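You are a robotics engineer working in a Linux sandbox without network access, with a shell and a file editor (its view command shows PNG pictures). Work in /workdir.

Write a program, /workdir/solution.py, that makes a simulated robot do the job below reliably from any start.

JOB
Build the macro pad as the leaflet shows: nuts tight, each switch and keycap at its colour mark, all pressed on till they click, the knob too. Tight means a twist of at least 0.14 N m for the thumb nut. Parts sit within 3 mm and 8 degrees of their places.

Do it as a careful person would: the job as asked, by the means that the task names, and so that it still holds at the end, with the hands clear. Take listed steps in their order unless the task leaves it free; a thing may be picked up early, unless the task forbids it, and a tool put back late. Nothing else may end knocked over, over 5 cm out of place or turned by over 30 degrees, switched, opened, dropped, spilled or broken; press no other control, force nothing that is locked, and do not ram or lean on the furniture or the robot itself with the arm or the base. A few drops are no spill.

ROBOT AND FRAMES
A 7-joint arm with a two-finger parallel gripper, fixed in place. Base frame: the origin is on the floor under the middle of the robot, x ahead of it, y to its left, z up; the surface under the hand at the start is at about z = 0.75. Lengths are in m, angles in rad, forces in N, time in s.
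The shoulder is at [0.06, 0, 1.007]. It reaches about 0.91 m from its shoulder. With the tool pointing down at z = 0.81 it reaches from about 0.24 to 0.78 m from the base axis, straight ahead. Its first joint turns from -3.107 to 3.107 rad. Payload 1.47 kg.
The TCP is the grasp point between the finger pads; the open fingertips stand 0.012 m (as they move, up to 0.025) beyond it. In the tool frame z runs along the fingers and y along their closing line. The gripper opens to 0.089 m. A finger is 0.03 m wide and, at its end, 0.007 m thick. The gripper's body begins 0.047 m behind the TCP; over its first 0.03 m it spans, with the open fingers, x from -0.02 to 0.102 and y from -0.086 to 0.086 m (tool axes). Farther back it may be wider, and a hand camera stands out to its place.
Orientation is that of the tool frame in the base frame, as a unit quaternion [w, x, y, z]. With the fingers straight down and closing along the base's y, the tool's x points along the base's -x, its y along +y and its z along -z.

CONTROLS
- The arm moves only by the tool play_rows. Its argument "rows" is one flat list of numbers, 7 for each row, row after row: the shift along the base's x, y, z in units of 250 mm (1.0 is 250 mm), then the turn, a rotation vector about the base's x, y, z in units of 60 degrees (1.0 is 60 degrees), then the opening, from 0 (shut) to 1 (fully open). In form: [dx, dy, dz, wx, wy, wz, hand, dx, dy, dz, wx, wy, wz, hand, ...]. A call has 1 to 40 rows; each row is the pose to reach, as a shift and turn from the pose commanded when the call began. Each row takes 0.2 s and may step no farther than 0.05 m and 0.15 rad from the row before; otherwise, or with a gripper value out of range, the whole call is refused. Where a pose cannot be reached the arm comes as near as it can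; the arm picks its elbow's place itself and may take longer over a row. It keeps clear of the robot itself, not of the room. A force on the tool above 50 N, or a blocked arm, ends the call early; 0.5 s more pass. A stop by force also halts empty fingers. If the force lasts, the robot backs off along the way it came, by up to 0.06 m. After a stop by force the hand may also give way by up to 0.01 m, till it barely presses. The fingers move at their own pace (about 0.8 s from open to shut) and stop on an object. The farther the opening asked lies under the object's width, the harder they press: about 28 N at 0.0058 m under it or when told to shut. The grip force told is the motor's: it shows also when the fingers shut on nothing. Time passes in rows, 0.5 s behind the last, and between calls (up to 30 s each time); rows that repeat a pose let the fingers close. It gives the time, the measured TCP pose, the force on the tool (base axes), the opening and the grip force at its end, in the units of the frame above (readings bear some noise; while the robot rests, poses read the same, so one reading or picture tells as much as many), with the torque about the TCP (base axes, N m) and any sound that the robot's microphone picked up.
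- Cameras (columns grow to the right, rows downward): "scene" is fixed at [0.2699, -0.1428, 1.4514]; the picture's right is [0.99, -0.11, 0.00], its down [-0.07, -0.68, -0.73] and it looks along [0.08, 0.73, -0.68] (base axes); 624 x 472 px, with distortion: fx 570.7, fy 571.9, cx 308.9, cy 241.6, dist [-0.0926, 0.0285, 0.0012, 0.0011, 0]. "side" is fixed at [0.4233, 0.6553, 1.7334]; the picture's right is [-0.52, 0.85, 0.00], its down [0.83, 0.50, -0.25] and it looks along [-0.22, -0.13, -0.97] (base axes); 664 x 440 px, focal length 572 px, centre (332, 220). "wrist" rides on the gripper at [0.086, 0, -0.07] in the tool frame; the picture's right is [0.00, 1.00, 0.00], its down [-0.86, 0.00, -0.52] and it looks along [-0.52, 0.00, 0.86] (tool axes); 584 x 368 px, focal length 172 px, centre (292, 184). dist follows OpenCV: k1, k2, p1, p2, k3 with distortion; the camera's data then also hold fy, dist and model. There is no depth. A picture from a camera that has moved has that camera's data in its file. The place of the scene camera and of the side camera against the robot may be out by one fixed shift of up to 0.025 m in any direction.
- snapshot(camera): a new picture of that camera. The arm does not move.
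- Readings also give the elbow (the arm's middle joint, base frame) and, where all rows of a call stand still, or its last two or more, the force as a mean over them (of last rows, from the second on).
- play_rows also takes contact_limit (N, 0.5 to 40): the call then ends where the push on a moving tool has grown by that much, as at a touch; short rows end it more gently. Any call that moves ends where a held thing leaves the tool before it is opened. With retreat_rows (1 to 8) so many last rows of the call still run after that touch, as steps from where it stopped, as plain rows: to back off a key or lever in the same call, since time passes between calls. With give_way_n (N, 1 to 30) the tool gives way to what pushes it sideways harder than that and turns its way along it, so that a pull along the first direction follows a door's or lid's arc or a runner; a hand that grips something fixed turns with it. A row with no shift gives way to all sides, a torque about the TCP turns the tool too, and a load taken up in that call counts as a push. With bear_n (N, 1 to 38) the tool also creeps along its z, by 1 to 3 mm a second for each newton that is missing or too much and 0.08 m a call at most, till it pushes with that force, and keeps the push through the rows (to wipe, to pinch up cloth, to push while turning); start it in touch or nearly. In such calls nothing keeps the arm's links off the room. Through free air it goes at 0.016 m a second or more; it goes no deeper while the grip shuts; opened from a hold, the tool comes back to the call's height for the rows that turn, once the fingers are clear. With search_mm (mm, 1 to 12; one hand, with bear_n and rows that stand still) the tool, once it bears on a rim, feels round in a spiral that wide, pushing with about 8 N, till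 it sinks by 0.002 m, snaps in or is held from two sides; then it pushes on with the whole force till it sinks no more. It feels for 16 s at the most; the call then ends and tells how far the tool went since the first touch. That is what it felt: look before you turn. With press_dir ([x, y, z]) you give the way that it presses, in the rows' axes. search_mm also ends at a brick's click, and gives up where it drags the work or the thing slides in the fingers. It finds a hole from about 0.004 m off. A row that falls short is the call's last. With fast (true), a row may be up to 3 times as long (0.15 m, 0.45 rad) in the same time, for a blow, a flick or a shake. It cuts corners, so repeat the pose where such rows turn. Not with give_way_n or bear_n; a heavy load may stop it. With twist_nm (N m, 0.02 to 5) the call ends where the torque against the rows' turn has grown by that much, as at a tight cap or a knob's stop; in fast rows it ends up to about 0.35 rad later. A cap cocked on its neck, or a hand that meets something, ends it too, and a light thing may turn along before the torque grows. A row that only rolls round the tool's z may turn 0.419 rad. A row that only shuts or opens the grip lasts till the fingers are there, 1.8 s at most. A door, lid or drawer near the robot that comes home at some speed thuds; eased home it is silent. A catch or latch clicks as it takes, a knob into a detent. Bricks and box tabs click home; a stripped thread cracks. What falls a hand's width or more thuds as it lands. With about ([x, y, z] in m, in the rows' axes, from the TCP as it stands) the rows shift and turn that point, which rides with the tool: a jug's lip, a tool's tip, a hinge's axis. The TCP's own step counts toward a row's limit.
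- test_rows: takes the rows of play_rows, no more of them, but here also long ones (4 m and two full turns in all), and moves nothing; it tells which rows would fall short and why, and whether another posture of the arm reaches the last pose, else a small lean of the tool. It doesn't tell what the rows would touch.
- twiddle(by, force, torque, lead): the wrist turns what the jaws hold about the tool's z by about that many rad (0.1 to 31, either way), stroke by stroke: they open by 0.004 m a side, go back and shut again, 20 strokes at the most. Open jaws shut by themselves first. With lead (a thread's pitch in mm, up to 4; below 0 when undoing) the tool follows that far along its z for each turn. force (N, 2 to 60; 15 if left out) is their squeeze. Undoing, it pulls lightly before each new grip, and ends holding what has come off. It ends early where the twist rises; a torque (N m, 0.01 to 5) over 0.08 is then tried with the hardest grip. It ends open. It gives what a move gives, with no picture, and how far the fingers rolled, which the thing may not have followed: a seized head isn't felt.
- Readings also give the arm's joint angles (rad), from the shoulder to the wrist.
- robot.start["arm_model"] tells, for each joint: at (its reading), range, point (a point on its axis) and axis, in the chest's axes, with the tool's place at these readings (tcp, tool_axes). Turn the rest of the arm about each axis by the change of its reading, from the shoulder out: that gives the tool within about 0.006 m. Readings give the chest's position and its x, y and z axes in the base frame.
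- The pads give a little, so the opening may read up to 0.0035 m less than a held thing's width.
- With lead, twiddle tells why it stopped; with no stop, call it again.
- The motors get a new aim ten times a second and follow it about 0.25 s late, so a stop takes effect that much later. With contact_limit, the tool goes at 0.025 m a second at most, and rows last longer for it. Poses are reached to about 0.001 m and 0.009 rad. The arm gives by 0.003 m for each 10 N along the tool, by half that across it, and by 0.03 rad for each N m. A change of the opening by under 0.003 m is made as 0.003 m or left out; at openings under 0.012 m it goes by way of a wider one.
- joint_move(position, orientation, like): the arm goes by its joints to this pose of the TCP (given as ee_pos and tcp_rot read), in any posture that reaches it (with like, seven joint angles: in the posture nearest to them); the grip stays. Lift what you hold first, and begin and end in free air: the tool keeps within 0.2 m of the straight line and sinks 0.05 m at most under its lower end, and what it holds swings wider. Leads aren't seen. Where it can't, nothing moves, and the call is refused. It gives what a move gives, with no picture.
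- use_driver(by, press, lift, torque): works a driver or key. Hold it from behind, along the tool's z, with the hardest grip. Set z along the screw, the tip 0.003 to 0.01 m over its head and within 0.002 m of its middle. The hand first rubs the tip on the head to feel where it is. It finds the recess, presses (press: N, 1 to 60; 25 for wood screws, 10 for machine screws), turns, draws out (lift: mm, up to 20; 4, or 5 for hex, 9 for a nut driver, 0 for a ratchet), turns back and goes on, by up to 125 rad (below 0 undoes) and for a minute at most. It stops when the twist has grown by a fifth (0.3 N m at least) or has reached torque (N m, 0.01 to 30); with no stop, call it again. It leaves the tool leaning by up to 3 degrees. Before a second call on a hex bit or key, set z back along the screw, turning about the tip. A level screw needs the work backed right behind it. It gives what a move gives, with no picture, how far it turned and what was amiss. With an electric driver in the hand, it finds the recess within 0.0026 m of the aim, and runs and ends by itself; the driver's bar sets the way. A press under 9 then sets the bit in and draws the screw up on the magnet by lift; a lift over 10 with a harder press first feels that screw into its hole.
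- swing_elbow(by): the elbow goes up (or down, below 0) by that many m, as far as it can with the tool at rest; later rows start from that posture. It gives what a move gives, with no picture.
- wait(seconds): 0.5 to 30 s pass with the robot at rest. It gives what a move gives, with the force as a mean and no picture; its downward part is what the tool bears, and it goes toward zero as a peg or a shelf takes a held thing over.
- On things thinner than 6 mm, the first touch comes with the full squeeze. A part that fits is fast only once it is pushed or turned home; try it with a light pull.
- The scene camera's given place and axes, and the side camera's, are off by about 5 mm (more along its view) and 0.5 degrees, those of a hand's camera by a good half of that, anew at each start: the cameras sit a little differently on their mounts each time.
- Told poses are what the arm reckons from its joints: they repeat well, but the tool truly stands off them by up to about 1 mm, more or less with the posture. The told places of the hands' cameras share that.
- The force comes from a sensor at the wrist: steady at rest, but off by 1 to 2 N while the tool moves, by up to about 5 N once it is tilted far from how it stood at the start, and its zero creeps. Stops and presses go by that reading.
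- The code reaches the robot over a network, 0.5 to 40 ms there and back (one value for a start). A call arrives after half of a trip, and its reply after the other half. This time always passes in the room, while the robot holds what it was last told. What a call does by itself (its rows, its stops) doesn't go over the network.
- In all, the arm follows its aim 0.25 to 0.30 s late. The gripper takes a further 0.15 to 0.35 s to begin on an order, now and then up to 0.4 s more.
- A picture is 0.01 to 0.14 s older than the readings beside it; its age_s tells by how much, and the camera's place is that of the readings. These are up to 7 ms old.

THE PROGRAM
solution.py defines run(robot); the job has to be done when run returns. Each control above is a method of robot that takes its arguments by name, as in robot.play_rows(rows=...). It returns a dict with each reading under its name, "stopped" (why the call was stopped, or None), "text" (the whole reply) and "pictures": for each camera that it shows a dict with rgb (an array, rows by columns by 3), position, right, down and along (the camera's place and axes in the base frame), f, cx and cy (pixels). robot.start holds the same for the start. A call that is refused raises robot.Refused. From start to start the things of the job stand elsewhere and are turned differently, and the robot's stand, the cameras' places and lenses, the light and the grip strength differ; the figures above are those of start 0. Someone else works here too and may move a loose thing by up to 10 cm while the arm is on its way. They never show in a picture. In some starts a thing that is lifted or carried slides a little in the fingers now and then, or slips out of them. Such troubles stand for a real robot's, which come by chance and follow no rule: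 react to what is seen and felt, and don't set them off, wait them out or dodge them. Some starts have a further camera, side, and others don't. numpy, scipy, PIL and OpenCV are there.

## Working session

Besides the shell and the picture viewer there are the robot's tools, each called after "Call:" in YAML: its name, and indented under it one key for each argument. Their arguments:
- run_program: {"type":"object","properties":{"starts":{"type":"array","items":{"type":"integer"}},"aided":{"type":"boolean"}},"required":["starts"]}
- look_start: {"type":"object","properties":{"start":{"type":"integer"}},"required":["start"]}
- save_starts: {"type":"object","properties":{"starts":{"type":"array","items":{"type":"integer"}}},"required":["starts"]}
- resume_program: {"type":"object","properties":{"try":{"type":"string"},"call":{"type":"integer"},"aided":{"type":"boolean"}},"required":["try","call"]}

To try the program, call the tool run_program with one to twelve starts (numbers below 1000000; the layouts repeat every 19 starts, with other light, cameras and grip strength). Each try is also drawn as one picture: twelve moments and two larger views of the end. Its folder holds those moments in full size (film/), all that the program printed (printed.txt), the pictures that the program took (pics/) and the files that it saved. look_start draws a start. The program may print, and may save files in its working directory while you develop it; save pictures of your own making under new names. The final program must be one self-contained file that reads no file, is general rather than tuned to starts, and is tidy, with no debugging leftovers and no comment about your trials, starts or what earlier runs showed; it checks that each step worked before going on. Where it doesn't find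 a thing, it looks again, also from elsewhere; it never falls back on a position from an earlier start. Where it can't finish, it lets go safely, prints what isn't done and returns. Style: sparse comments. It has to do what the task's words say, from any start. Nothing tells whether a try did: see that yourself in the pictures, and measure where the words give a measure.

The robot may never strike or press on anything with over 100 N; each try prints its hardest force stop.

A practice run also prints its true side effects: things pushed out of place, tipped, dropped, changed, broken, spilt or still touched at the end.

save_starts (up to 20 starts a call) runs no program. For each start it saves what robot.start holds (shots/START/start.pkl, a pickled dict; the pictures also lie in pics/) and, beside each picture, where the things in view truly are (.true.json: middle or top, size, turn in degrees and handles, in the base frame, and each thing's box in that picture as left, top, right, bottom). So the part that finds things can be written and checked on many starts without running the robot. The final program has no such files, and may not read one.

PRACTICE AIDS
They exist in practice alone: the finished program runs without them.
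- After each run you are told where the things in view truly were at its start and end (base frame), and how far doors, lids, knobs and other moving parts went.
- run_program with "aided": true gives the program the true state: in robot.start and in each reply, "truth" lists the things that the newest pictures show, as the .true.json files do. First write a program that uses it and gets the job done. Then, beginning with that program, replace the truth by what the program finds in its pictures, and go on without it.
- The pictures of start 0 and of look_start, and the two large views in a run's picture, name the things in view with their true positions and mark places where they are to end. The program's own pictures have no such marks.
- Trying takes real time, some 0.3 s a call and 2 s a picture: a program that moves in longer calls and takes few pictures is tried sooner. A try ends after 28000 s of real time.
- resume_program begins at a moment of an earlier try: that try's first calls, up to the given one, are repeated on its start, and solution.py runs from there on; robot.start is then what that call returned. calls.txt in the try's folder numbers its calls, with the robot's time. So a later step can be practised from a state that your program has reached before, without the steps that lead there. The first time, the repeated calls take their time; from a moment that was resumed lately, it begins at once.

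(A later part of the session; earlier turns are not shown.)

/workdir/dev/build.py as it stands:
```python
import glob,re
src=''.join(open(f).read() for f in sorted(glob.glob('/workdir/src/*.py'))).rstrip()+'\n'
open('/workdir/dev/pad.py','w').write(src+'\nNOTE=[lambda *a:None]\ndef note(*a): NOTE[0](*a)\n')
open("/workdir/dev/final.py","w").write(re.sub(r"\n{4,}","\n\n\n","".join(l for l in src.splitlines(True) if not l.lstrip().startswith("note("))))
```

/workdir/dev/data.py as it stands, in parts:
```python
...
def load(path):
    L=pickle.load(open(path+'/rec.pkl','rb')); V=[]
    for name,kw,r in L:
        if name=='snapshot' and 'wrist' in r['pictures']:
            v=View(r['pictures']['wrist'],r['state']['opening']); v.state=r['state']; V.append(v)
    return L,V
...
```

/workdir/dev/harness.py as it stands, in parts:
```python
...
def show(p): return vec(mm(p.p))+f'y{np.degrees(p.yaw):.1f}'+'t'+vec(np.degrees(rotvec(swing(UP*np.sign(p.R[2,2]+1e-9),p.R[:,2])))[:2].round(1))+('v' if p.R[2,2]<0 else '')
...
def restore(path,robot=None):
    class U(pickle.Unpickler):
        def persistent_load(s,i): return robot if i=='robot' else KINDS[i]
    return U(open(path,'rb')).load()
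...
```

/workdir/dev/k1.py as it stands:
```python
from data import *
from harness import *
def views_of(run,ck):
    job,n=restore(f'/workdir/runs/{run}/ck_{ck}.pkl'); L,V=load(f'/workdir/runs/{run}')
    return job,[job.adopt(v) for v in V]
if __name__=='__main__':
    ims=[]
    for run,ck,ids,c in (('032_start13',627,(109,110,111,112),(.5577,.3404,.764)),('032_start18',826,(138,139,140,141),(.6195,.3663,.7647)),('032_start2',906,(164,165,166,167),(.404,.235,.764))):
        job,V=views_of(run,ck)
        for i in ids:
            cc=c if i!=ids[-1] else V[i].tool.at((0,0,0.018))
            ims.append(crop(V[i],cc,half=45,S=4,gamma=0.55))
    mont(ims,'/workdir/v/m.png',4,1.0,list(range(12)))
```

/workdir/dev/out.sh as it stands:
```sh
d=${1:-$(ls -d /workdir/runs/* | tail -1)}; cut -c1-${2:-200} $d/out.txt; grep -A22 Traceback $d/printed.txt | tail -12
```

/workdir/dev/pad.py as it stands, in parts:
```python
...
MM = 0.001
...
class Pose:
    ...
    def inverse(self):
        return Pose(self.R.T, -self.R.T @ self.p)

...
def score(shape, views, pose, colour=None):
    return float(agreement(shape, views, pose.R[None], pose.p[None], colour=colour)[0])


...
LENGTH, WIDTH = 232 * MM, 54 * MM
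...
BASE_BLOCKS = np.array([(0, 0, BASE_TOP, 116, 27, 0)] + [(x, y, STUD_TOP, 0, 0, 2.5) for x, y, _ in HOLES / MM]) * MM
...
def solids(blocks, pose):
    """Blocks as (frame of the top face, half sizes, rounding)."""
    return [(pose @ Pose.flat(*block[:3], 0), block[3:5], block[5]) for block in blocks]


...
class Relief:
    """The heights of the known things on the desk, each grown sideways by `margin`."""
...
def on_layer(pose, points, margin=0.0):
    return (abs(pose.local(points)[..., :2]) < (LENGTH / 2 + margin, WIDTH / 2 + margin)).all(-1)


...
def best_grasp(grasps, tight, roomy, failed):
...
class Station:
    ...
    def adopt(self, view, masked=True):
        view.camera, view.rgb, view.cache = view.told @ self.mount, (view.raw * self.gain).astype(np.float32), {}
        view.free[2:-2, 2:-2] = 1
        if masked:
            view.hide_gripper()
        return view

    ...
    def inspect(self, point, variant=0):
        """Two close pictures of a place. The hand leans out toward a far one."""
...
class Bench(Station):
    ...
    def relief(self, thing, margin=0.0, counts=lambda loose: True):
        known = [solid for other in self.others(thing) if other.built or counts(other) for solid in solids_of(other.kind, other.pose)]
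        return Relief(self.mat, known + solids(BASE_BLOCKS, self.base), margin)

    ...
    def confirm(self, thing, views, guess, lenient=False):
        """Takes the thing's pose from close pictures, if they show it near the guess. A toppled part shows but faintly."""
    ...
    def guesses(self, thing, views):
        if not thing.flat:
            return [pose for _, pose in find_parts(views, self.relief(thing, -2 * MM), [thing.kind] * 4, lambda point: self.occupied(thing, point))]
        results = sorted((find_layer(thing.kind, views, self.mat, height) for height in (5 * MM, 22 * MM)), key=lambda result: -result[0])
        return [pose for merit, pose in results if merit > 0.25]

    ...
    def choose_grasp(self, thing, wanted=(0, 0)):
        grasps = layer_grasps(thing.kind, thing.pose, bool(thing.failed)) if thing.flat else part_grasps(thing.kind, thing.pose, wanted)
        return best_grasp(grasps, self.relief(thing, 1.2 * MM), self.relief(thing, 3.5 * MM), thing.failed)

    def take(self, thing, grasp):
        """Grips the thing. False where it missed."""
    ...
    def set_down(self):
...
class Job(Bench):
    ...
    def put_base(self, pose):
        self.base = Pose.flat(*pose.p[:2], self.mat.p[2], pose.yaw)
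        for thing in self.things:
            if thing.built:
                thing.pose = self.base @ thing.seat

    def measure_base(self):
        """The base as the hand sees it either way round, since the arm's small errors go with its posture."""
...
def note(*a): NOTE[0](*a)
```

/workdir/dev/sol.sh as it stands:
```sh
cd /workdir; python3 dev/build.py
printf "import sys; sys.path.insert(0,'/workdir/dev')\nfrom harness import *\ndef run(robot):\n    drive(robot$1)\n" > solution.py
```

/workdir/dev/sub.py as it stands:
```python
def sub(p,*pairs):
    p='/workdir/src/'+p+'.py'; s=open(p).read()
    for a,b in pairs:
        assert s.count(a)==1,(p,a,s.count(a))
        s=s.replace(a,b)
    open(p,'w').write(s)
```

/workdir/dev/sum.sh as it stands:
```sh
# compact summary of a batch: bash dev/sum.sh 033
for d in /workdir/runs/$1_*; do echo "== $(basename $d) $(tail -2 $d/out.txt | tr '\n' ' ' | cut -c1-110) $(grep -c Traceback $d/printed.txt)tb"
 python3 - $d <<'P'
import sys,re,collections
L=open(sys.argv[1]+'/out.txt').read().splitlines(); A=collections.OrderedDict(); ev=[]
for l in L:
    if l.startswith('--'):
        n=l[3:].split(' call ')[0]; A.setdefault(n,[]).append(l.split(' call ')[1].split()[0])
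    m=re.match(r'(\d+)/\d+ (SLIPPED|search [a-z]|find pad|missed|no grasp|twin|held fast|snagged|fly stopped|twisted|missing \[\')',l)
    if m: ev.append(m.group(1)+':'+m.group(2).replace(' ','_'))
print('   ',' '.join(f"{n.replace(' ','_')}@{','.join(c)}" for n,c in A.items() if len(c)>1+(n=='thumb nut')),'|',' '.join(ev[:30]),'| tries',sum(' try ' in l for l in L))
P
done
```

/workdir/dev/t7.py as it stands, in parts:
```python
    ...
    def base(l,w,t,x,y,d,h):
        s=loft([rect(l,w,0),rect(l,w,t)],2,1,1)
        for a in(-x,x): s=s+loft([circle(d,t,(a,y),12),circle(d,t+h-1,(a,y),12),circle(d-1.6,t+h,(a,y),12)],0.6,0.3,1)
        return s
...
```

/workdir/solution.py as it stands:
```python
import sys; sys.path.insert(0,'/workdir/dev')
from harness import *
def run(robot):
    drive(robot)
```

```bash
cd /workdir && bash dev/sum.sh 046; bash dev/out.sh runs/046_start144 150 | grep -v "  #" | head -60
```

```text
== 046_start131 ALL DONE end 724 796s  0tb
    yellow_keycap@557,576 knob@668,691 | 73:find_pad 322:twisted 402:twisted 415:twisted 625:twisted | tries 4
== 046_start132 ALL DONE end 777 876s  0tb
    circuit_board@36,54,126 thumb_nut@212,293,312 | 312:twisted | tries 15
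== 046_start135 ALL DONE end 732 862s  0tb
    circuit_board@36,54 thumb_nut@142,222,234,254 orange_keycap@545,567 blue_keycap@634,656 | 233:missed 254:twisted 547:twisted 636:twisted | tries 4
== 046_start138 ALL DONE end 782 891s  0tb
    circuit_board@36,48 red_keycap@559,579 orange_keycap@602,621 blue_keycap@686,705 | 47:missed | tries 8
== 046_start141 ALL DONE end 674 825s  0tb
    switch_plate@94,105,123 red_keycap@468,483 yellow_keycap@530,549 | 105:SLIPPED 123:SLIPPED 483:SLIPPED 595:twisted | tries 2
== 046_start144 STUCK the circuit board won't go on end 962 803s  0tb
    circuit_board@36,47,127,210,295,376,458,544,623,712,791,875 | 27:missing_[' 46:missed | tries 132
0/0 mat [332 460 756]y-45.0t[0 0]
27/12 mat [320.4 463.2 755.3]y-45.0t[0 0] 0.74 [1.5 0.2 -8.9]y0.1t[-0.2 -0]
27/12 circuit board 0.76 [162.5 610.1 765.2]y-46.8t[-0.4 0.3]
27/12 spacer 0.87 [118 543 763.7]y-45.0t[-0.4 0.5]
27/12 switch plate 31.4m [441.7 294.3 764.5]y160.0t[2.4 -3.8]
27/12 base 0.80 [423.1 480.4 755.3]y-45.1t[0 0]
27/12 missing ['switch plate']
36/16 pad 0.78 0.66 [-0.3 0.4 0]y0.1t[0 0]
36/16 bases [422.4 481.6 754.3]y-44.9t[0 0] [424.1 479.9 754.8]y-44.9t[0 0] 0.24
-- circuit board call 36 90s
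40/18 confirm circuit board 0.75 [162.4 610.4 764.8]y-46.6t[0.4 -0.6]
40/18 grasp True 0.0m 1.00 54.0m 64.0m [-0 0 18.8]y180.0t[-0 0]v
43/19 hover 0.77 [0.3 0 -0]y0.0t[0 0]
45/19 gripped 45.7m [0.6 0.5 5.8] 1.9m
46/19 missed 1.9m
-- circuit board call 47 101s
52/21 confirm circuit board 0.81 [167 615.5 764.7]y-46.6t[-0.3 0.5]
52/21 grasp True 1.44 0.35 54.0m 64.0m [21.4 -0 22.2]y180.0t[0 16]v
55/22 hover 0.79 [0.4 -0.1 -0]y0.1t[-0 -0]
57/22 gripped 54.0m [1.6 0 1.2] -0.6m
62/23 pad 0.54 0.79 [0.2 -0.1 0]y-0.2t[0 0]
66/24 in hand 0.66 [0.2 -0.6 0.4]y-1.6t[-4.3 -0.2]
70/24 try [0 0 0]mm [0.3 0.4 2.7]y0.1t[0.1 0] [2.1 -0.8 -1.7] True
75/24 try [-0.8 -0.1 -0.1]mm [0.1 -0.1 2]y0.1t[-0 -0.3] [2.2 -1.9 -0.9] True
80/24 try [-1.1 -0.2 -0.5]mm [-0.4 0.1 2.2]y0.1t[0.2 0.1] [1.3 -1.1 -0.7] True
82/25 in hand 0.72 [1.5 0.5 0.1]y1.4t[3.6 -1.9]
86/25 try [1.2 -0 -0.8]mm [0.4 -0.3 2.9]y-0.1t[0.2 0.3] [-0.1 -0.4 -0.2] True
89/25 try [-0.8 -0.7 0.2]mm [-1 -0.4 2.7]y-0.1t[0.2 0.3] [0.1 -0.3 0.1] True
94/25 try [-0.3 0.8 -0.5]mm [-0.4 1.5 2.6]y0.3t[0.1 -0.5] [0.3 0.1 -0.2] True
96/26 in hand 0.72 [-1.1 0.1 1.3]y-0.1t[0.2 0]
100/26 try [1.4 0.2 -0]mm [1.5 0.3 1.1]y-0.1t[-0.1 0] [0 0.5 0.4] True
103/26 try [1 -0.7 0]mm [0.8 -0.3 1.2]y-0.1t[-0.1 0.2] [0.4 0.2 -0.4] True
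106/26 try [0.6 0.9 -1.4]mm [0.4 1.8 1.3]y-0.1t[-0.1 0.2] [0.1 0 -0.1] True
108/27 in hand 0.70 [0 0 0.3]y-0.1t[-0.3 -0.6]
110/27 try [0.6 0.9 -1.4]mm [0.8 1.5 1.1]y-0.1t[-0.1 -0] [-0.4 0 -0.3] True
113/27 try [0.6 0.9 -1.4]mm [0.3 1 1.1]y-0.1t[-0.1 0.1] [-0.5 0 0] True
118/27 try [0.9 0.7 0.2]mm [0.8 0.7 1.2]y-0.0t[0.3 0] [0.3 0.1 -0.2] True
121/28 in hand 0.70 [-2 -0.4 -2]y0.2t[0.9 0.9]
121/28 set down [222.6 579 781.6]y135.0t[13.1 12.5]v
-- circuit board call 127 162s
131/30 confirm circuit board 0.79 [206.2 596 765.2]y-44.7t[-0.6 -1]
131/30 grasp True 0.84 0.35 54.0m 64.0m [6.4 0 22.2]y180.0t[0 16]v
134/31 hover 0.73 [-0.1 -0.1 0]y0.1t[0 0]
136/31 gripped 54.0m [0 -0.4 -0.2] -0.2m
141/32 pad 0.53 0.83 [-0.4 0 0]y-0.3t[0 0]
145/33 in hand 0.68 [-1.1 -0.3 1.3]y-0.3t[1.1 1.4]
147/33 try [0 0 0]mm [-0.1 0.5 -2.9]y0.1t[-0 0.1] [0.1 0.3 0.5] True
152/33 try [-0.2 -0.5 -0.8]mm [-0.4 -1 -0.4]y0.2t[-0.2 -0.3] [-0.2 -0.4 -1.2] True
157/33 try [0.7 0.1 0.5]mm [-0.1 0.2 -1.8]y0.0t[0.2 0.1] [-1.6 2.6 -1.4] True
159/34 in hand 0.74 [1.8 0.2 0.4]y0.2t[-0.8 -4.7]
161/34 try [0.7 0.1 0.5]mm [-1.9 0.5 -2.5]y0.1t[0.5 -2.9] [-0.1 0.3 0.1] True
166/34 try [-1 0.3 0.5]mm [-1.8 0.3 0.7]y-0.1t[-0 0.4] [-1.5 2 -1.3] True
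171/34 try [-0.8 -0.2 2.2]mm [-1.4 -0.8 0.4]y0.0t[0.1 0.5] [-0.9 3 -1.6] True
173/35 in hand 0.69 [-0.3 0.3 1.1]y0.3t[0.7 -3]
177/35 try [-0.8 -0.2 2.2]mm [-1.4 0.2 -0.5]y0.4t[0.2 0.3] [-1.4 0.9 -0.5] True
182/35 try [-0.8 -0.1 -0.1]mm [-1.5 0.6 -2.2]y0.3t[0.1 0.1] [-0.7 0.1 0.3] True
187/35 try [-0.8 -0.1 -0.1]mm [-0.2 0.5 0.6]y-0.0t[-0 -0] [0.1 0.4 0.5] True
189/36 in hand 0.72 [-0.5 -0.3 -1.6]y-0.4t[-0.8 -0.7]
193/36 try [-0.8 -0.2 2.2]mm [-0.7 -0 2.3]y0.0t[0.1 -0] [0.1 -0.6 -0.9] True
198/36 try [-1.1 -0.2 -0.5]mm [-1 -0.4 1.1]y-0.2t[-0.4 0.1] [1.5 -0.7 -0.8] True
```

View /workdir/runs/046_start144/film.png

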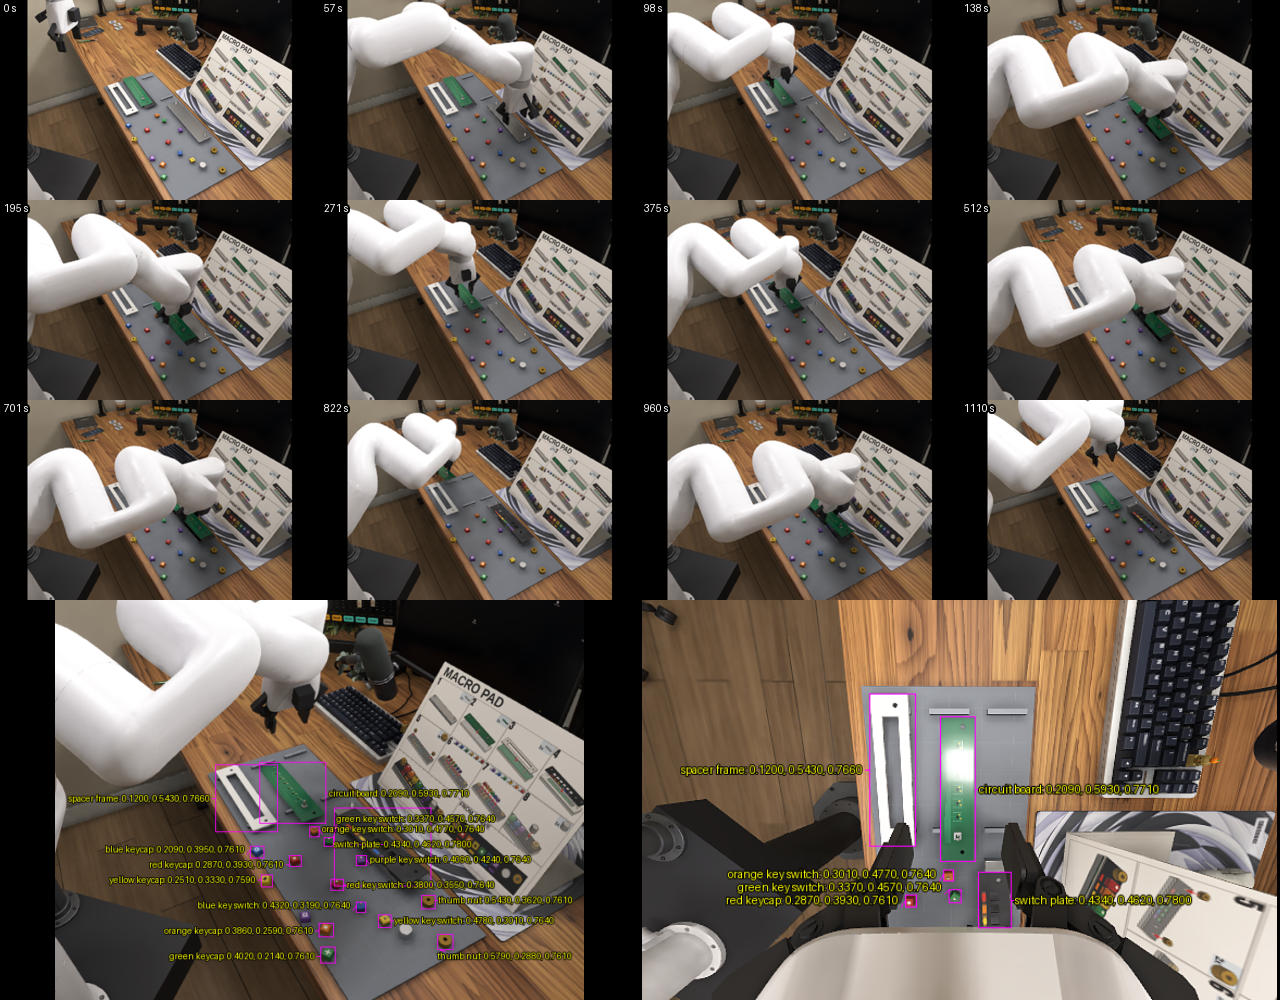

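```bash
cd /workdir && python3 - <<'E'
import sys; sys.path.insert(0,'dev')
from sub import sub
sub('h_bench',('''    def relief(self, thing, margin=0.0, counts=lambda loose: True):
''','''    def relief(self, thing, margin=0.0, counts=lambda loose: True, guessed=()):
'''),
("return Relief(self.mat, known + solids(BASE_BLOCKS, self.base), margin)","return Relief(self.mat, [*known, *guessed, *solids(BASE_BLOCKS, self.base)], margin)"),
('''        return best_grasp(grasps, self.relief(thing, 1.2 * MM), self.relief(thing, 3.5 * MM), thing.failed)
''','''        # a layer that hasn't been seen may lie right under this one
        under = [(thing.pose, np.array([LENGTH, WIDTH]) / 2, 0) for other in self.things if thing.flat and other.flat and other.pose is None]
        return best_grasp(grasps, self.relief(thing, 1.2 * MM, guessed=under), self.relief(thing, 3.5 * MM), thing.failed)

    def set_aside(self, thing):
        grasp = self.choose_grasp(thing)
        taken = grasp is not None and self.take(thing, grasp)
        if taken:
            self.set_down()
        return taken
'''),
('''            grasp = self.choose_grasp(other)
            if grasp and self.take(other, grasp):
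                self.set_down()
                return
''','''            if self.set_aside(other):
                return
'''))
sub('i_job',('''    # Nuts
''','''    def clear_pad(self, thing):
        """Takes off a later layer that has come along under this one."""
        views = self.inspect(self.base.p, thing.tries)
        for other in self.things:
            for guess in self.guesses(other, views) if other.flat and not other.built and other is not thing else ():
                note("stray", other.kind.name, score(other.kind.details, views, guess), guess)
                if on_layer(self.base, guess.p, 0.02) and score(other.kind.details, views, guess) > 0.45 and self.confirm(other, views, guess):
                    self.set_aside(other)
                    return

    # Nuts
'''),
('''        if arm.holding:
            self.set_down()
        return False

    def build_in''','''        if arm.holding:
            self.set_down()
        if thing.flat and grasp.ready:
            self.clear_pad(thing)
        return False

    def build_in'''))
E
python3 dev/build.py; cd dev; cat > z4.py <<'E'
from k1 import *
import glob,re
for d in sorted(glob.glob('/workdir/runs/04[56]_*'))+sorted(glob.glob('/workdir/runs/035_*')):
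    run=os.path.basename(d); cks=sorted(int(re.findall(r'ck_(\d+)',f)[0]) for f in glob.glob(d+'/ck_*.pkl'))
    job,n=restore(f'{d}/ck_{cks[0]}.pkl'); L,V=load(d); row=[]
    for l in open(d+'/out.txt'):
        m=re.match(r'\d+/(\d+) BUILT (circuit board|spacer)',l)
        if not m: continue
        i=int(m[1]); vs=[job.adopt(V[j]) for j in (i-2,i-1)]
        for t in job.things[1+(m[2]=='spacer'):3]:
            row.append(m[2][0]+'>'+t.kind.name[:2]+':'+','.join(f'{score(t.kind.details,vs,g):.2f}@{np.linalg.norm(g.p-job.base.p):.2f}' for g in job.guesses(t,vs)))
    print(run,*row); del V
E
python3 z4.py
```

```text
045_start133 c>sp:0.31@0.18,0.30@0.13 c>sw:0.16@0.23 s>sw:0.17@0.22
045_start136 c>sp:0.36@0.15,0.31@0.13 c>sw:0.16@0.22,0.27@0.25 s>sw:0.16@0.22,0.25@0.25
046_start131 c>sp:0.49@0.30,0.48@0.30 c>sw:0.26@0.23,0.21@0.25 s>sw:0.25@0.23,0.21@0.25
046_start132 c>sp:0.46@0.31,0.46@0.31 c>sw:0.15@0.23,0.24@0.27 s>sw:0.16@0.23,0.25@0.26
046_start135 c>sp:0.44@0.25,0.38@0.21 c>sw:0.16@0.23 s>sw:0.22@0.26,0.23@0.23
046_start138 c>sp:0.83@0.28,0.80@0.28 c>sw:0.29@0.24,0.26@0.25 s>sw:0.32@0.24,0.29@0.25
046_start141 c>sp:0.32@0.17,0.28@0.13 c>sw:0.79@0.21,0.16@0.22 s>sw:0.78@0.19,0.16@0.22
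046_start144
035_start117 c>sp:0.30@0.16,0.30@0.13 c>sw:0.26@0.24,0.24@0.25 s>sw:0.25@0.24
035_start121 c>sp:0.48@0.31,0.48@0.31 c>sw:0.21@0.24,0.19@0.25 s>sw:0.22@0.26,0.22@0.23
035_start124 c>sp:0.84@0.22,0.79@0.23 c>sw:0.24@0.24,0.22@0.25 s>sw:0.22@0.23,0.20@0.26
035_start128 c>sp:0.51@0.30,0.50@0.30 c>sw:0.26@0.23,0.21@0.25 s>sw:0.25@0.23,0.20@0.25
035_start129 c>sp:0.46@0.31,0.46@0.31 c>sw:0.43@0.19,0.27@0.24 s>sw:0.26@0.24,0.40@0.18
035_start130 c>sp:0.34@0.17,0.36@0.12 c>sw:0.64@0.19,0.15@0.23 s>sw:0.69@0.20,0.16@0.23
```

```bash
cd /workdir && bash dev/sol.sh ",resume='046_start144/ck_210.pkl',until=3"
```

```text
(no output)
```

Call:
resume_program:
  try: "046_start144"
  call: 210

```text
start 144: the program ran to its end; ended at 425 s after 118 calls; force stops 0; side effects: none; picture: runs/047_start144/film.png
truly, at the start (base frame, m): circuit board middle [0.163, 0.61, 0.775], turned -47.0 degrees; spacer frame middle [0.119, 0.543, 0.766], turned -45.0 degrees; switch plate middle [0.18, 0.605, 0.765], turned -45.0 degrees; thumb nut middle [0.543, 0.362, 0.761], turned -45.0 degrees; thumb nut middle [0.579, 0.288, 0.761], turned 75.0 degrees; red key switch middle [0.379, 0.355, 0.764], turned -107.0 degrees; orange key switch middle [0.301, 0.477, 0.764], turned -45.0 degrees; yellow key switch middle [0.477, 0.301, 0.764], turned -45.0 degrees; green key switch middle [0.337, 0.457, 0.764], turned 101.0 degrees; blue key switch middle [0.431, 0.318, 0.764], turned 109.0 degrees; purple key switch middle [0.409, 0.424, 0.764], turned -153.0 degrees; red keycap middle [0.286, 0.392, 0.761], turned -45.0 degrees; orange keycap middle [0.385, 0.258, 0.761], turned 172.0 degrees; yellow keycap middle [0.255, 0.337, 0.759], turned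 -177.0 degrees; green keycap middle [0.402, 0.214, 0.761], turned -13.0 degrees; blue keycap middle [0.209, 0.395, 0.761], turned 62.0 degrees
truly, at the end (base frame, m): circuit board middle [0.425, 0.48, 0.779], turned -45.0 degrees; spacer frame middle [0.425, 0.48, 0.774], turned -45.0 degrees; switch plate middle [0.425, 0.48, 0.777], turned -45.0 degrees; thumb nut middle [0.543, 0.362, 0.761], turned -45.0 degrees; thumb nut middle [0.579, 0.288, 0.761], turned 75.0 degrees; red key switch middle [0.379, 0.355, 0.764], turned -107.0 degrees; orange key switch middle [0.301, 0.477, 0.764], turned -45.0 degrees; yellow key switch middle [0.477, 0.301, 0.764], turned -45.0 degrees; green key switch middle [0.337, 0.457, 0.764], turned 101.0 degrees; blue key switch middle [0.431, 0.318, 0.764], turned 109.0 degrees; purple key switch middle [0.409, 0.424, 0.764], turned -153.0 degrees; red keycap middle [0.286, 0.393, 0.761], turned -45.0 degrees; orange keycap middle [0.385, 0.258, 0.761], turned 172.0 degrees; yellow keycap middle [0.254, 0.336, 0.759], turned -175.0 degrees; green keycap middle [0.402, 0.214, 0.761], turned -13.0 degrees; blue keycap middle [0.209, 0.395, 0.761], turned 61.0 degrees
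```

```bash
cd /workdir && bash dev/out.sh runs/047_start144 150 | grep -v "  #\|hover\|in hand" | head -70; bash dev/sol.sh ",resume='046_start144/ck_36.pkl',until=3"
```

```text
-- circuit board call 210 0s
214/2 confirm circuit board 0.75 [207.4 593.7 761.7]y-44.9t[-1.6 -2.5]
214/2 grasp True 0.84 0.35 54.0m 64.0m [7.5 0 26]y180.0t[0 16]v
219/3 gripped 54.0m [0.2 0.5 0.1] -0.4m
224/4 pad 0.54 0.82 [0.3 0.1 0]y-0.1t[0 0]
231/5 try [0 0 0]mm [-1.1 1 0.2]y-0.2t[0.1 -0.2] [-0.2 -0.1 0.9] True
236/5 try [0.1 -0.1 0.3]mm [-0.4 0.7 1]y-0.1t[0.2 0.2] [-0.1 0.1 0.9] True
239/5 try [-0.8 -0.1 -0.1]mm [-1.3 -0.2 -10.4]y-0.1t[0 -0.2] [0.3 0.2 -0.2] False
247/8 confirm circuit board 0.55 [424 480.1 768.8]y-44.7t[0.4 -0.1]
247/8 BUILT circuit board
-- spacer call 247 25s
251/10 confirm spacer 0.92 [118.2 543.2 763.5]y-44.9t[-0.4 0.4]
251/10 grasp True 0.0m 0.48 54.0m 64.0m [0 -0 22.6]y180.0t[-0 -0]v
256/11 gripped 54.0m [0.4 -0.1 0.2] -0.4m
261/12 pad 0.78 0.83 [0.8 -0.2 0]y-0.1t[0 0]
268/13 try [0 0 0]mm [-0.3 -0.2 -8.1]y0.2t[0.2 0.2] [0.1 0 -0.5] False
276/16 confirm spacer 0.89 [423.8 480.5 771]y-44.9t[-0.3 0.3]
276/16 BUILT spacer
-- switch plate call 276 45s
297/26 search switch plate [219.4 581.4 761.5]y-44.8t[-2.2 -1.7]
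301/28 confirm switch plate 0.68 [219.6 581.5 760.9]y-44.8t[-1.8 -1.9]
301/28 grasp True 0.0m 1.00 54.0m 64.0m [-0 0 18.8]y-180.0t[0 -0]v
305/29 touched [0.7 1 -3.4]mm 3.4m
307/29 gripped 54.0m [0.1 0.1 0] -1.3m
312/30 pad 0.89 0.87 [0.7 -0.1 0]y0.0t[0 0]
319/31 try [0 0 0]mm [-0.1 -0.1 -8]y-0.1t[-0 -0] [0 -0.1 -0.2] False
327/34 confirm switch plate 0.65 [424 479.9 774.7]y-44.9t[0.6 -0.4]
327/34 BUILT switch plate
ALL DONE
end 328 84s
```

Call:
resume_program:
  try: "046_start144"
  call: 36

```text
start 144: the program ran to its end; ended at 251 s after 143 calls; force stops 0; side effects: none; picture: runs/048_start144/film.png
truly, at the start (base frame, m): circuit board middle [0.163, 0.61, 0.775], turned -47.0 degrees; spacer frame middle [0.119, 0.543, 0.766], turned -45.0 degrees; switch plate middle [0.18, 0.605, 0.765], turned -45.0 degrees; thumb nut middle [0.543, 0.362, 0.761], turned -45.0 degrees; thumb nut middle [0.579, 0.288, 0.761], turned 75.0 degrees; red key switch middle [0.379, 0.355, 0.764], turned -107.0 degrees; orange key switch middle [0.301, 0.477, 0.764], turned -45.0 degrees; yellow key switch middle [0.477, 0.301, 0.764], turned -45.0 degrees; green key switch middle [0.337, 0.457, 0.764], turned 101.0 degrees; blue key switch middle [0.431, 0.318, 0.764], turned 109.0 degrees; purple key switch middle [0.409, 0.424, 0.764], turned -153.0 degrees; red keycap middle [0.286, 0.392, 0.761], turned -45.0 degrees; orange keycap middle [0.385, 0.258, 0.761], turned 172.0 degrees; yellow keycap middle [0.255, 0.337, 0.759], turned -177.0 degrees; green keycap middle [0.402, 0.214, 0.761], turned -13.0 degrees; blue keycap middle [0.209, 0.395, 0.761], turned 62.0 degrees
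truly, at the end (base frame, m): circuit board middle [0.424, 0.481, 0.779], turned -45.0 degrees; spacer frame middle [0.424, 0.48, 0.774], turned -45.0 degrees; switch plate middle [0.424, 0.48, 0.777], turned -45.0 degrees; thumb nut middle [0.543, 0.362, 0.761], turned -45.0 degrees; thumb nut middle [0.579, 0.288, 0.761], turned 75.0 degrees; red key switch middle [0.379, 0.355, 0.764], turned -107.0 degrees; orange key switch middle [0.301, 0.477, 0.764], turned -45.0 degrees; yellow key switch middle [0.477, 0.301, 0.764], turned -45.0 degrees; green key switch middle [0.337, 0.457, 0.764], turned 101.0 degrees; blue key switch middle [0.431, 0.318, 0.764], turned 109.0 degrees; purple key switch middle [0.409, 0.424, 0.764], turned -153.0 degrees; red keycap middle [0.286, 0.392, 0.761], turned -45.0 degrees; orange keycap middle [0.385, 0.258, 0.761], turned 172.0 degrees; yellow keycap middle [0.254, 0.337, 0.759], turned -177.0 degrees; green keycap middle [0.402, 0.214, 0.761], turned -13.0 degrees; blue keycap middle [0.209, 0.395, 0.761], turned 62.0 degrees
```

```bash
cd /workdir && bash dev/out.sh runs/048_start144 150 | grep -v "  #\|hover" | head -70
```

```text
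-- circuit board call 36 0s
40/2 confirm circuit board 0.76 [162.6 610.2 764.7]y-46.6t[0.3 -0.6]
40/2 grasp True 0.84 0.35 54.0m 64.0m [7.5 0 26]y180.0t[0 16]v
45/3 gripped 54.0m [0.7 0.2 -0.2] -0.0m
50/4 pad 0.55 0.84 [0.2 -0.1 0]y-0.1t[0 0]
53/5 in hand 0.69 [-0.4 -0.3 -0.2]y0.4t[1.5 0.4]
55/5 try [0 0 0]mm [-0.2 0.5 -9.6]y0.1t[0.2 -0.1] [0.3 0.1 0] False
56/6 in hand 0.69 [1.3 -0 0.5]y0.1t[-0.2 -1.4]
58/7 in hand 0.69 [0.2 0 -0.1]y-0.3t[-1.1 -0.1]
62/7 try [-0.2 -0.5 0.2]mm [0.2 0.6 1.2]y0.0t[-0.4 0.2] [0.4 -0.3 0.6] True
65/7 try [-0.2 -0.3 0.2]mm [-0.4 0.5 0.9]y0.0t[0.2 -0] [0.2 0.1 0.5] True
67/8 in hand 0.70 [-0.1 0.3 0.6]y0.5t[1.4 -1.1]
70/8 try [-0 -0.4 0.6]mm [0.5 -0.2 0.5]y0.4t[0.1 0.3] [0.1 0.1 1.4] True
75/8 try [-0.3 -0.5 -0.3]mm [-0.6 -0.6 0.5]y-0.2t[-0.2 -0.2] [0.1 -0.4 0.9] True
78/8 try [0.7 -0.2 0.1]mm [0.8 -0.1 0.4]y-0.2t[-0.2 -0.2] [0.3 0.1 0.4] True
80/9 in hand 0.71 [-1.2 -0.2 -0.4]y-0.5t[-0.5 0.4]
82/9 try [-1.3 0.2 -0.1]mm [-1.4 0.3 -11]y0.1t[-0.2 -0.1] [0 0.1 -0.5] False
83/10 in hand 0.70 [1.1 -0.2 0.4]y-0.0t[-0.5 -1.3]
90/12 confirm circuit board 0.58 [423.5 480.7 768.8]y-44.8t[0.4 -0.2]
90/12 BUILT circuit board
-- spacer call 90 30s
94/14 confirm spacer 0.91 [118.1 543.1 763.6]y-45.0t[-0.3 0.3]
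94/14 grasp True 0.0m 0.48 54.0m 64.0m [0 -0 22.6]y180.0t[-0 0]v
99/15 gripped 54.0m [0.3 0.2 0.3] 0.2m
104/16 pad 0.77 0.81 [0 -0.2 0]y-0.0t[0 0]
107/17 in hand 0.90 [0.1 0 0.2]y-0.0t[-0 -0.2]
111/17 try [0 0 0]mm [-0.7 -0.3 -8.6]y0.1t[-0 -0.1] [0.1 0.4 -0.2] False
112/18 in hand 0.86 [-0.3 -0.2 0.1]y0.0t[-0.1 0.1]
119/20 confirm spacer 0.88 [423.7 479.9 770.8]y-45.0t[-0.3 0.6]
119/20 BUILT spacer
-- switch plate call 119 46s
140/30 search switch plate [179.8 604 764]y-45.0t[0.2 0.3]
144/32 confirm switch plate 0.72 [179.8 604.1 763.1]y-45.0t[0 0.3]
144/32 grasp True 0.0m 1.00 54.0m 64.0m [0 0 18.8]y-180.0t[0 -0]v
149/33 gripped 54.0m [-0.2 -0.1 0.3] 0.7m
154/34 pad 0.90 0.91 [0.9 -0.8 0]y-0.2t[0 0]
157/35 in hand 0.74 [0.1 0.2 -0.3]y0.1t[0.6 0.3]
161/35 try [0 0 0]mm [-0.6 -0.4 -1.5]y0.4t[-0.2 -0.4] [0.4 0.3 -0.3] True
166/35 try [-0.1 0.2 -0.8]mm [0.3 0.5 -4]y0.3t[-0.1 0.1] [-0.6 -0.5 -0.8] True
170/35 try [-0.1 0.2 -0.8]mm [-0 0.1 -8.4]y-0.1t[0.1 -0] [-0.1 -0.2 -0.1] False
171/36 in hand 0.73 [0.1 -0.4 0.1]y0.0t[-0.3 0.2]
178/38 confirm switch plate 0.66 [423.6 479.9 774.7]y-45.0t[0.3 -0.2]
178/38 BUILT switch plate
ALL DONE
end 179 91s
```

```bash
cd /workdir && bash dev/sol.sh ",resume='046_start144/ck_875.pkl',until=3"
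```

```text
(no output)
```

Call:
resume_program:
  try: "046_start144"
  call: 875

```text
start 144: the program ran to its end; ended at 1460 s after 361 calls; force stops 0; side effects: none; picture: runs/049_start144/film.png
truly, at the start (base frame, m): circuit board middle [0.163, 0.61, 0.775], turned -47.0 degrees; spacer frame middle [0.119, 0.543, 0.766], turned -45.0 degrees; switch plate middle [0.18, 0.605, 0.765], turned -45.0 degrees; thumb nut middle [0.543, 0.362, 0.761], turned -45.0 degrees; thumb nut middle [0.579, 0.288, 0.761], turned 75.0 degrees; red key switch middle [0.379, 0.355, 0.764], turned -107.0 degrees; orange key switch middle [0.301, 0.477, 0.764], turned -45.0 degrees; yellow key switch middle [0.477, 0.301, 0.764], turned -45.0 degrees; green key switch middle [0.337, 0.457, 0.764], turned 101.0 degrees; blue key switch middle [0.431, 0.318, 0.764], turned 109.0 degrees; purple key switch middle [0.409, 0.424, 0.764], turned -153.0 degrees; red keycap middle [0.286, 0.392, 0.761], turned -45.0 degrees; orange keycap middle [0.385, 0.258, 0.761], turned 172.0 degrees; yellow keycap middle [0.255, 0.337, 0.759], turned -177.0 degrees; green keycap middle [0.402, 0.214, 0.761], turned -13.0 degrees; blue keycap middle [0.209, 0.395, 0.761], turned 62.0 degrees
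truly, at the end (base frame, m): circuit board middle [0.424, 0.48, 0.779], turned -45.0 degrees; spacer frame middle [0.424, 0.481, 0.774], turned -45.0 degrees; switch plate middle [0.424, 0.481, 0.777], turned -45.0 degrees; thumb nut middle [0.543, 0.362, 0.761], turned -45.0 degrees; thumb nut middle [0.579, 0.288, 0.761], turned 75.0 degrees; red key switch middle [0.38, 0.356, 0.764], turned -107.0 degrees; orange key switch middle [0.301, 0.478, 0.764], turned -45.0 degrees; yellow key switch middle [0.478, 0.301, 0.764], turned -45.0 degrees; green key switch middle [0.337, 0.457, 0.764], turned 101.0 degrees; blue key switch middle [0.432, 0.319, 0.764], turned 109.0 degrees; purple key switch middle [0.409, 0.424, 0.764], turned -153.0 degrees; red keycap middle [0.287, 0.393, 0.761], turned -45.0 degrees; orange keycap middle [0.386, 0.259, 0.761], turned 172.0 degrees; yellow keycap middle [0.247, 0.332, 0.755], turned -166.0 degrees; green keycap middle [0.402, 0.214, 0.761], turned -13.0 degrees; blue keycap middle [0.209, 0.395, 0.761], turned 60.0 degrees
```

```bash
cd /workdir && bash dev/out.sh runs/049_start144 150 | grep -v "  #\|hover\|in hand" | head -70
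```

```text
-- circuit board call 875 0s
879/2 confirm circuit board 0.78 [208.6 592.5 759.7]y-44.8t[-1.8 -1.9]
879/2 grasp True 0.84 0.35 54.0m 64.0m [7.5 -0 26.1]y180.0t[-0 16]v
884/3 gripped 53.3m [0 0 2.3] 0.1m
889/4 pad 0.51 0.43 [0.4 -1.1 0]y0.6t[0 0]
894/5 try [0 0 0]mm [-0.1 0.3 1.8]y-0.2t[0.2 0.2] [0 -0.4 1.5] True
899/5 try [-0.2 -0.5 0.2]mm [0.2 0.1 1.9]y-0.1t[0 -0.2] [0.2 -0.2 0.9] True
904/5 try [-1 -0.4 0.7]mm [-1.5 -0.3 1.9]y-0.1t[-0.1 -0.1] [-0.1 -0.3 1.2] True
910/6 try [-0 -0.8 0.1]mm [0.1 -0.6 2.1]y-0.4t[0.1 -0] [-0.4 -0.3 0.7] True
915/6 try [1.3 0.3 0.6]mm [1.4 0.2 2.5]y0.2t[0 0] [-0.2 -0.5 1.2] True
920/6 try [-0.2 -0.8 1.8]mm [-0.2 -1.3 2.2]y0.2t[0 0] [0 0 0.8] True
926/7 try [-0.6 0.6 -0]mm [-0.3 0.9 2.2]y0.2t[-0.3 -0.4] [0.5 0.1 1] True
931/7 try [1 -0.7 0]mm [0.6 -0.3 2.3]y0.2t[-0 0.1] [-0.6 -0.5 1] True
934/7 try [-1 0.1 1.8]mm [-1.7 0.4 2.2]y0.3t[0.1 -0] [-0.2 -0.5 0.7] True
940/8 try [-0.8 -0.1 -0.1]mm [-1.3 0.4 1.7]y-0.1t[-0.1 -0.3] [-0.1 -0.4 0.9] True
945/8 try [0.8 0.8 -0.4]mm [1.3 1.1 1.6]y-0.1t[-0 -0.5] [-0.4 -0.3 1.2] True
950/8 try [0.4 1.1 1]mm [0.1 1.7 1.2]y-0.2t[0 0.1] [1 1.4 0.3] True
953/9 set down [214.7 586.6 784.4]y135.1t[15 15.3]v
964/11 stray spacer 0.17 [467.4 606.4 751.2]y122.3t[1 1.1]
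964/11 stray spacer 0.27 [572.2 461.7 781.6]y-42.9t[4.3 -0.6]
964/11 stray switch plate 0.67 [433.4 462.4 778.9]y-42.7t[-3.1 -3.2]
964/11 confirm switch plate 0.70 [433.4 462.4 778.9]y-42.7t[-3.1 -3.2]
964/11 grasp True 0.0m 1.00 54.0m 64.0m [-0 0 18.8]y180.0t[0 0]v
969/12 gripped 54.0m [-0.2 -0.6 0.6] -0.1m
971/13 set down [242.6 665 777.8]y137.3t[-0.3 -0.4]v
-- circuit board call 977 66s
981/15 confirm circuit board 0.78 [207.7 593.2 759.8]y-45.0t[-1.6 -1.9]
981/15 grasp True 0.84 0.35 54.0m 64.0m [6.4 -0 22.2]y180.0t[0 16]v
986/16 gripped 54.0m [-0.3 -0.4 0.8] -0.4m
991/17 pad 0.46 0.74 [0.1 -2.1 0]y-2.6t[0 0]
997/18 try [0 0 0]mm [-0.1 -0.3 -10.7]y-0.1t[-0.1 0] [-0.3 -0.7 0.2] False
1004/20 try [0.1 0.5 -0.1]mm [0 0.4 -3.2]y0.2t[0.5 -0.5] [0.4 -0.1 -0.1] True
1009/20 try [-1.1 -0.2 -0.5]mm [-0.2 -0.2 -11.2]y-0.2t[-0.4 0] [0.2 -0.6 0.1] False
1014/22 try [-1.1 -0.2 -0.5]mm [-1.4 -0.1 -6.7]y-0.0t[-0.1 0.1] [-0.2 0.1 1.9] True
1021/24 try [-0.7 0.5 -1.5]mm [-0.1 0.3 -8.6]y-0.4t[-0 -0.2] [-0.2 -0.6 0.9] True
1026/26 try [-0.7 0.5 -1.5]mm [-0.9 0.2 -7.9]y0.0t[0.2 -0.2] [-0.4 0 1.7] True
1032/28 try [-0.7 0.8 -2.7]mm [-0.3 0.3 -10.4]y-0.1t[0 -0] [-0.3 -0.6 1] False
1039/30 try [-0.8 -0.7 0.2]mm [-0.3 0.3 -2.2]y-0.2t[-0.2 0.5] [-0.8 -1.3 -0.5] True
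1042/30 try [-0.7 0.8 -2.7]mm [-0.5 1 -1.6]y-0.1t[0.2 0] [-0.4 -1.1 0.8] True
1047/31 try [-0.8 -0.7 0.2]mm [-0 -0.2 -9.3]y0.0t[-0.1 0.4] [-0.1 -0.6 1.2] True
1055/34 confirm circuit board 0.58 [424 479.8 768.9]y-44.6t[0.3 -0]
1055/34 BUILT circuit board
-- spacer call 1055 121s
1059/36 confirm spacer 0.89 [119.5 542.8 763.1]y-45.1t[-0.6 0.5]
1059/36 grasp True 0.0m 1.00 54.0m 64.0m [0 -0 18.8]y-180.0t[-0 0]v
1064/37 gripped 54.0m [-0.2 -0.2 0.9] -0.8m
1069/38 pad 0.77 0.79 [1 -1 0]y-0.4t[0 0]
1075/39 try [0 0 0]mm [-0.4 -0.3 -1.3]y-0.1t[-0 -0.1] [-0.1 -0.6 0.2] True
1080/39 try [0.7 0.1 0.5]mm [0.7 0.2 -0.2]y-0.2t[0 -0.2] [-0.7 -0.6 0.5] True
1085/39 try [-0.6 0.4 0.3]mm [-1.1 0.6 0.4]y-0.2t[-0 -0.1] [0.5 -0.6 0.8] True
1091/40 try [0.4 -0.6 -0.4]mm [0.5 -0.8 0.1]y0.1t[0.2 0] [-0.4 -0.5 0.8] True
1096/40 try [-0.2 0.6 1]mm [0.1 -0.1 -1]y-0.1t[0.2 -0.3] [-0.6 -0.8 0.7] True
1101/40 try [-0.2 0.6 1]mm [0.5 0.9 -0.3]y-0.1t[0.2 -0.3] [-0.1 -0.2 1] True
1107/41 try [-0.8 -0.2 2.2]mm [-0.7 0.7 0.5]y0.4t[-0.2 -0.2] [-0.5 -0.8 0.5] True
1112/41 try [-0.2 0.6 1]mm [0 0.1 -0.1]y-0.2t[-0 0.2] [-0.4 -0.5 0.4] True
1117/41 try [-0.2 0.6 1]mm [0.3 1.6 -0.1]y0.3t[0.2 -0.6] [-0.1 -0.2 1] True
1123/42 try [-0.2 0.6 1]mm [0.1 1.5 0.7]y-0.1t[-0.2 0] [0.1 -0.2 0.9] True
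1128/42 try [0.3 0.3 2.5]mm [1.1 0.2 0.2]y-0.1t[-0 0.1] [-0.5 0 0.2] True
1133/42 try [-0.2 0.6 1]mm [0.1 0.8 0.1]y-0.2t[-0.1 -0.2] [-0.3 -1.4 0.2] True
1136/43 set down [190.1 505.5 778.1]y135.4t[-0.3 0.6]v
1146/45 stray switch plate 0.15 [651.2 477.7 777.8]y-46.3t[14.5 -17.4]
-- spacer call 1146 179s
1150/47 confirm spacer 0.91 [189.1 505.7 760.9]y-44.8t[-8.1 8.2]
1150/47 grasp True 1.50 1.00 15.2m 25.2m [0 -19.4 21.8]y180.0t[0 -0]v
1154/48 missed 5.6m
-- spacer call 1155 185s
1160/50 confirm spacer 0.90 [189.3 505.6 760.8]y-44.8t[-8.6 8.6]
1160/50 grasp True 0.84 0.35 54.0m 64.0m [8.2 0 28.6]y180.0t[-0 16]v
1164/51 touched [0.9 -0.2 5.4]mm 2.2m
1164/51 missed 5.4m
```

```bash
cd /workdir && cat >> dev/harness.py <<'E'
def remeasure(job):
    old=job.build_in
    def bi(t):
        del job.build_in; old(t); keep=job.base,job.bases; job.measure_base(); print('DIFF',*[show(a.inverse()@b) for a,b in zip(keep[1],job.bases)]); job.put_base(keep[0]); job.bases=keep[1]
        job.__dict__['build_in']=bi
    global checkpoint
    checkpoint=lambda *a:None
    job.build_in=bi
E
bash dev/sol.sh ",until=2,hook=remeasure"
```

```text
(no output)
```

Call:
run_program:
  starts: [163,182,140]

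```text
start 163: the program ran to its end; ended at 168 s after 107 calls; force stops 0; side effects: none; picture: runs/050_start163/film.png
truly, at the start (base frame, m): circuit board middle [0.163, 0.61, 0.775], turned -47.0 degrees; spacer frame middle [0.119, 0.543, 0.766], turned -45.0 degrees; switch plate middle [0.18, 0.605, 0.765], turned -45.0 degrees; thumb nut middle [0.543, 0.362, 0.761], turned -45.0 degrees; thumb nut middle [0.579, 0.288, 0.761], turned 75.0 degrees; red key switch middle [0.379, 0.355, 0.764], turned -107.0 degrees; orange key switch middle [0.3, 0.477, 0.764], turned -45.0 degrees; yellow key switch middle [0.477, 0.301, 0.764], turned -45.0 degrees; green key switch middle [0.336, 0.457, 0.764], turned 101.0 degrees; blue key switch middle [0.431, 0.318, 0.764], turned 109.0 degrees; purple key switch middle [0.409, 0.424, 0.764], turned -153.0 degrees; red keycap middle [0.286, 0.393, 0.761], turned -45.0 degrees; orange keycap middle [0.385, 0.258, 0.761], turned 172.0 degrees; yellow keycap middle [0.254, 0.337, 0.759], turned -177.0 degrees; green keycap middle [0.402, 0.214, 0.761], turned -13.0 degrees; blue keycap middle [0.208, 0.395, 0.761], turned 62.0 degrees
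truly, at the end (base frame, m): circuit board middle [0.424, 0.481, 0.779], turned -45.0 degrees; spacer frame middle [0.424, 0.481, 0.774], turned -45.0 degrees; switch plate middle [0.18, 0.605, 0.765], turned -45.0 degrees; thumb nut middle [0.543, 0.362, 0.761], turned -45.0 degrees; thumb nut middle [0.579, 0.288, 0.761], turned 75.0 degrees; red key switch middle [0.379, 0.355, 0.764], turned -107.0 degrees; orange key switch middle [0.3, 0.477, 0.764], turned -45.0 degrees; yellow key switch middle [0.477, 0.301, 0.764], turned -45.0 degrees; green key switch middle [0.336, 0.457, 0.764], turned 101.0 degrees; blue key switch middle [0.431, 0.318, 0.764], turned 109.0 degrees; purple key switch middle [0.409, 0.424, 0.764], turned -153.0 degrees; red keycap middle [0.286, 0.393, 0.761], turned -45.0 degrees; orange keycap middle [0.385, 0.258, 0.761], turned 172.0 degrees; yellow keycap middle [0.254, 0.337, 0.759], turned -177.0 degrees; green keycap middle [0.402, 0.214, 0.761], turned -13.0 degrees; blue keycap middle [0.208, 0.395, 0.761], turned 62.0 degrees

start 182: the program ran to its end; ended at 166 s after 109 calls; force stops 0; side effects: none; picture: runs/050_start182/film.png
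truly, at the start (base frame, m): circuit board middle [0.163, 0.61, 0.775], turned -47.0 degrees; spacer frame middle [0.119, 0.543, 0.766], turned -45.0 degrees; switch plate middle [0.18, 0.605, 0.765], turned -45.0 degrees; thumb nut middle [0.543, 0.362, 0.761], turned -45.0 degrees; thumb nut middle [0.579, 0.288, 0.761], turned 75.0 degrees; red key switch middle [0.379, 0.355, 0.764], turned -107.0 degrees; orange key switch middle [0.3, 0.477, 0.764], turned -45.0 degrees; yellow key switch middle [0.477, 0.301, 0.764], turned -45.0 degrees; green key switch middle [0.336, 0.457, 0.764], turned 101.0 degrees; blue key switch middle [0.431, 0.318, 0.764], turned 109.0 degrees; purple key switch middle [0.409, 0.424, 0.764], turned -153.0 degrees; red keycap middle [0.286, 0.393, 0.761], turned -45.0 degrees; orange keycap middle [0.385, 0.258, 0.761], turned 172.0 degrees; yellow keycap middle [0.254, 0.337, 0.759], turned -177.0 degrees; green keycap middle [0.402, 0.214, 0.761], turned -13.0 degrees; blue keycap middle [0.208, 0.395, 0.761], turned 62.0 degrees
truly, at the end (base frame, m): circuit board middle [0.425, 0.481, 0.779], turned -45.0 degrees; spacer frame middle [0.425, 0.481, 0.774], turned -45.0 degrees; switch plate middle [0.18, 0.605, 0.765], turned -45.0 degrees; thumb nut middle [0.543, 0.362, 0.761], turned -45.0 degrees; thumb nut middle [0.579, 0.288, 0.761], turned 75.0 degrees; red key switch middle [0.379, 0.355, 0.764], turned -107.0 degrees; orange key switch middle [0.3, 0.477, 0.764], turned -45.0 degrees; yellow key switch middle [0.477, 0.301, 0.764], turned -45.0 degrees; green key switch middle [0.336, 0.457, 0.764], turned 101.0 degrees; blue key switch middle [0.431, 0.318, 0.764], turned 109.0 degrees; purple key switch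 middle [0.409, 0.424, 0.764], turned -153.0 degrees; red keycap middle [0.286, 0.393, 0.761], turned -45.0 degrees; orange keycap middle [0.385, 0.258, 0.761], turned 172.0 degrees; yellow keycap middle [0.254, 0.337, 0.759], turned -177.0 degrees; green keycap middle [0.402, 0.214, 0.761], turned -13.0 degrees; blue keycap middle [0.208, 0.395, 0.761], turned 62.0 degrees

start 140: the program ran to its end; ended at 188 s after 127 calls; force stops 0; side effects: none; picture: runs/050_start140/film.png
truly, at the start (base frame, m): circuit board middle [0.237, 0.61, 0.775], turned 165.0 degrees; spacer frame middle [0.154, 0.508, 0.766], turned -45.0 degrees; switch plate middle [0.215, 0.569, 0.765], turned -45.0 degrees; thumb nut middle [0.578, 0.327, 0.761], turned -45.0 degrees; thumb nut middle [0.621, 0.285, 0.761], turned -45.0 degrees; red key switch middle [0.438, 0.305, 0.764], turned -151.0 degrees; orange key switch middle [0.34, 0.462, 0.764], turned 5.0 degrees; yellow key switch middle [0.561, 0.296, 0.764], turned -97.0 degrees; green key switch middle [0.387, 0.395, 0.764], turned 97.0 degrees; blue key switch middle [0.495, 0.294, 0.764], turned 75.0 degrees; purple key switch middle [0.426, 0.403, 0.764], turned 152.0 degrees; red keycap middle [0.346, 0.37, 0.761], turned -139.0 degrees; orange keycap middle [0.416, 0.23, 0.761], turned -49.0 degrees; yellow keycap middle [0.366, 0.316, 0.761], turned -46.0 degrees; green keycap middle [0.426, 0.192, 0.761], turned 105.0 degrees; blue keycap middle [0.286, 0.393, 0.761], turned -45.0 degrees
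truly, at the end (base frame, m): circuit board middle [0.459, 0.445, 0.779], turned -45.0 degrees; spacer frame middle [0.459, 0.445, 0.774], turned -45.0 degrees; switch plate middle [0.216, 0.573, 0.765], turned -45.0 degrees; thumb nut middle [0.578, 0.327, 0.761], turned -45.0 degrees; thumb nut middle [0.621, 0.285, 0.761], turned -45.0 degrees; red key switch middle [0.438, 0.305, 0.764], turned -151.0 degrees; orange key switch middle [0.34, 0.462, 0.764], turned 5.0 degrees; yellow key switch middle [0.561, 0.296, 0.764], turned -97.0 degrees; green key switch middle [0.387, 0.395, 0.764], turned 97.0 degrees; blue key switch middle [0.495, 0.294, 0.764], turned 75.0 degrees; purple key switch middle [0.426, 0.403, 0.764], turned 152.0 degrees; red keycap middle [0.346, 0.37, 0.761], turned -139.0 degrees; orange keycap middle [0.416, 0.23, 0.761], turned -49.0 degrees; yellow keycap middle [0.366, 0.316, 0.761], turned -46.0 degrees; green keycap middle [0.426, 0.192, 0.761], turned 105.0 degrees; blue keycap middle [0.286, 0.393, 0.761], turned -45.0 degrees
```

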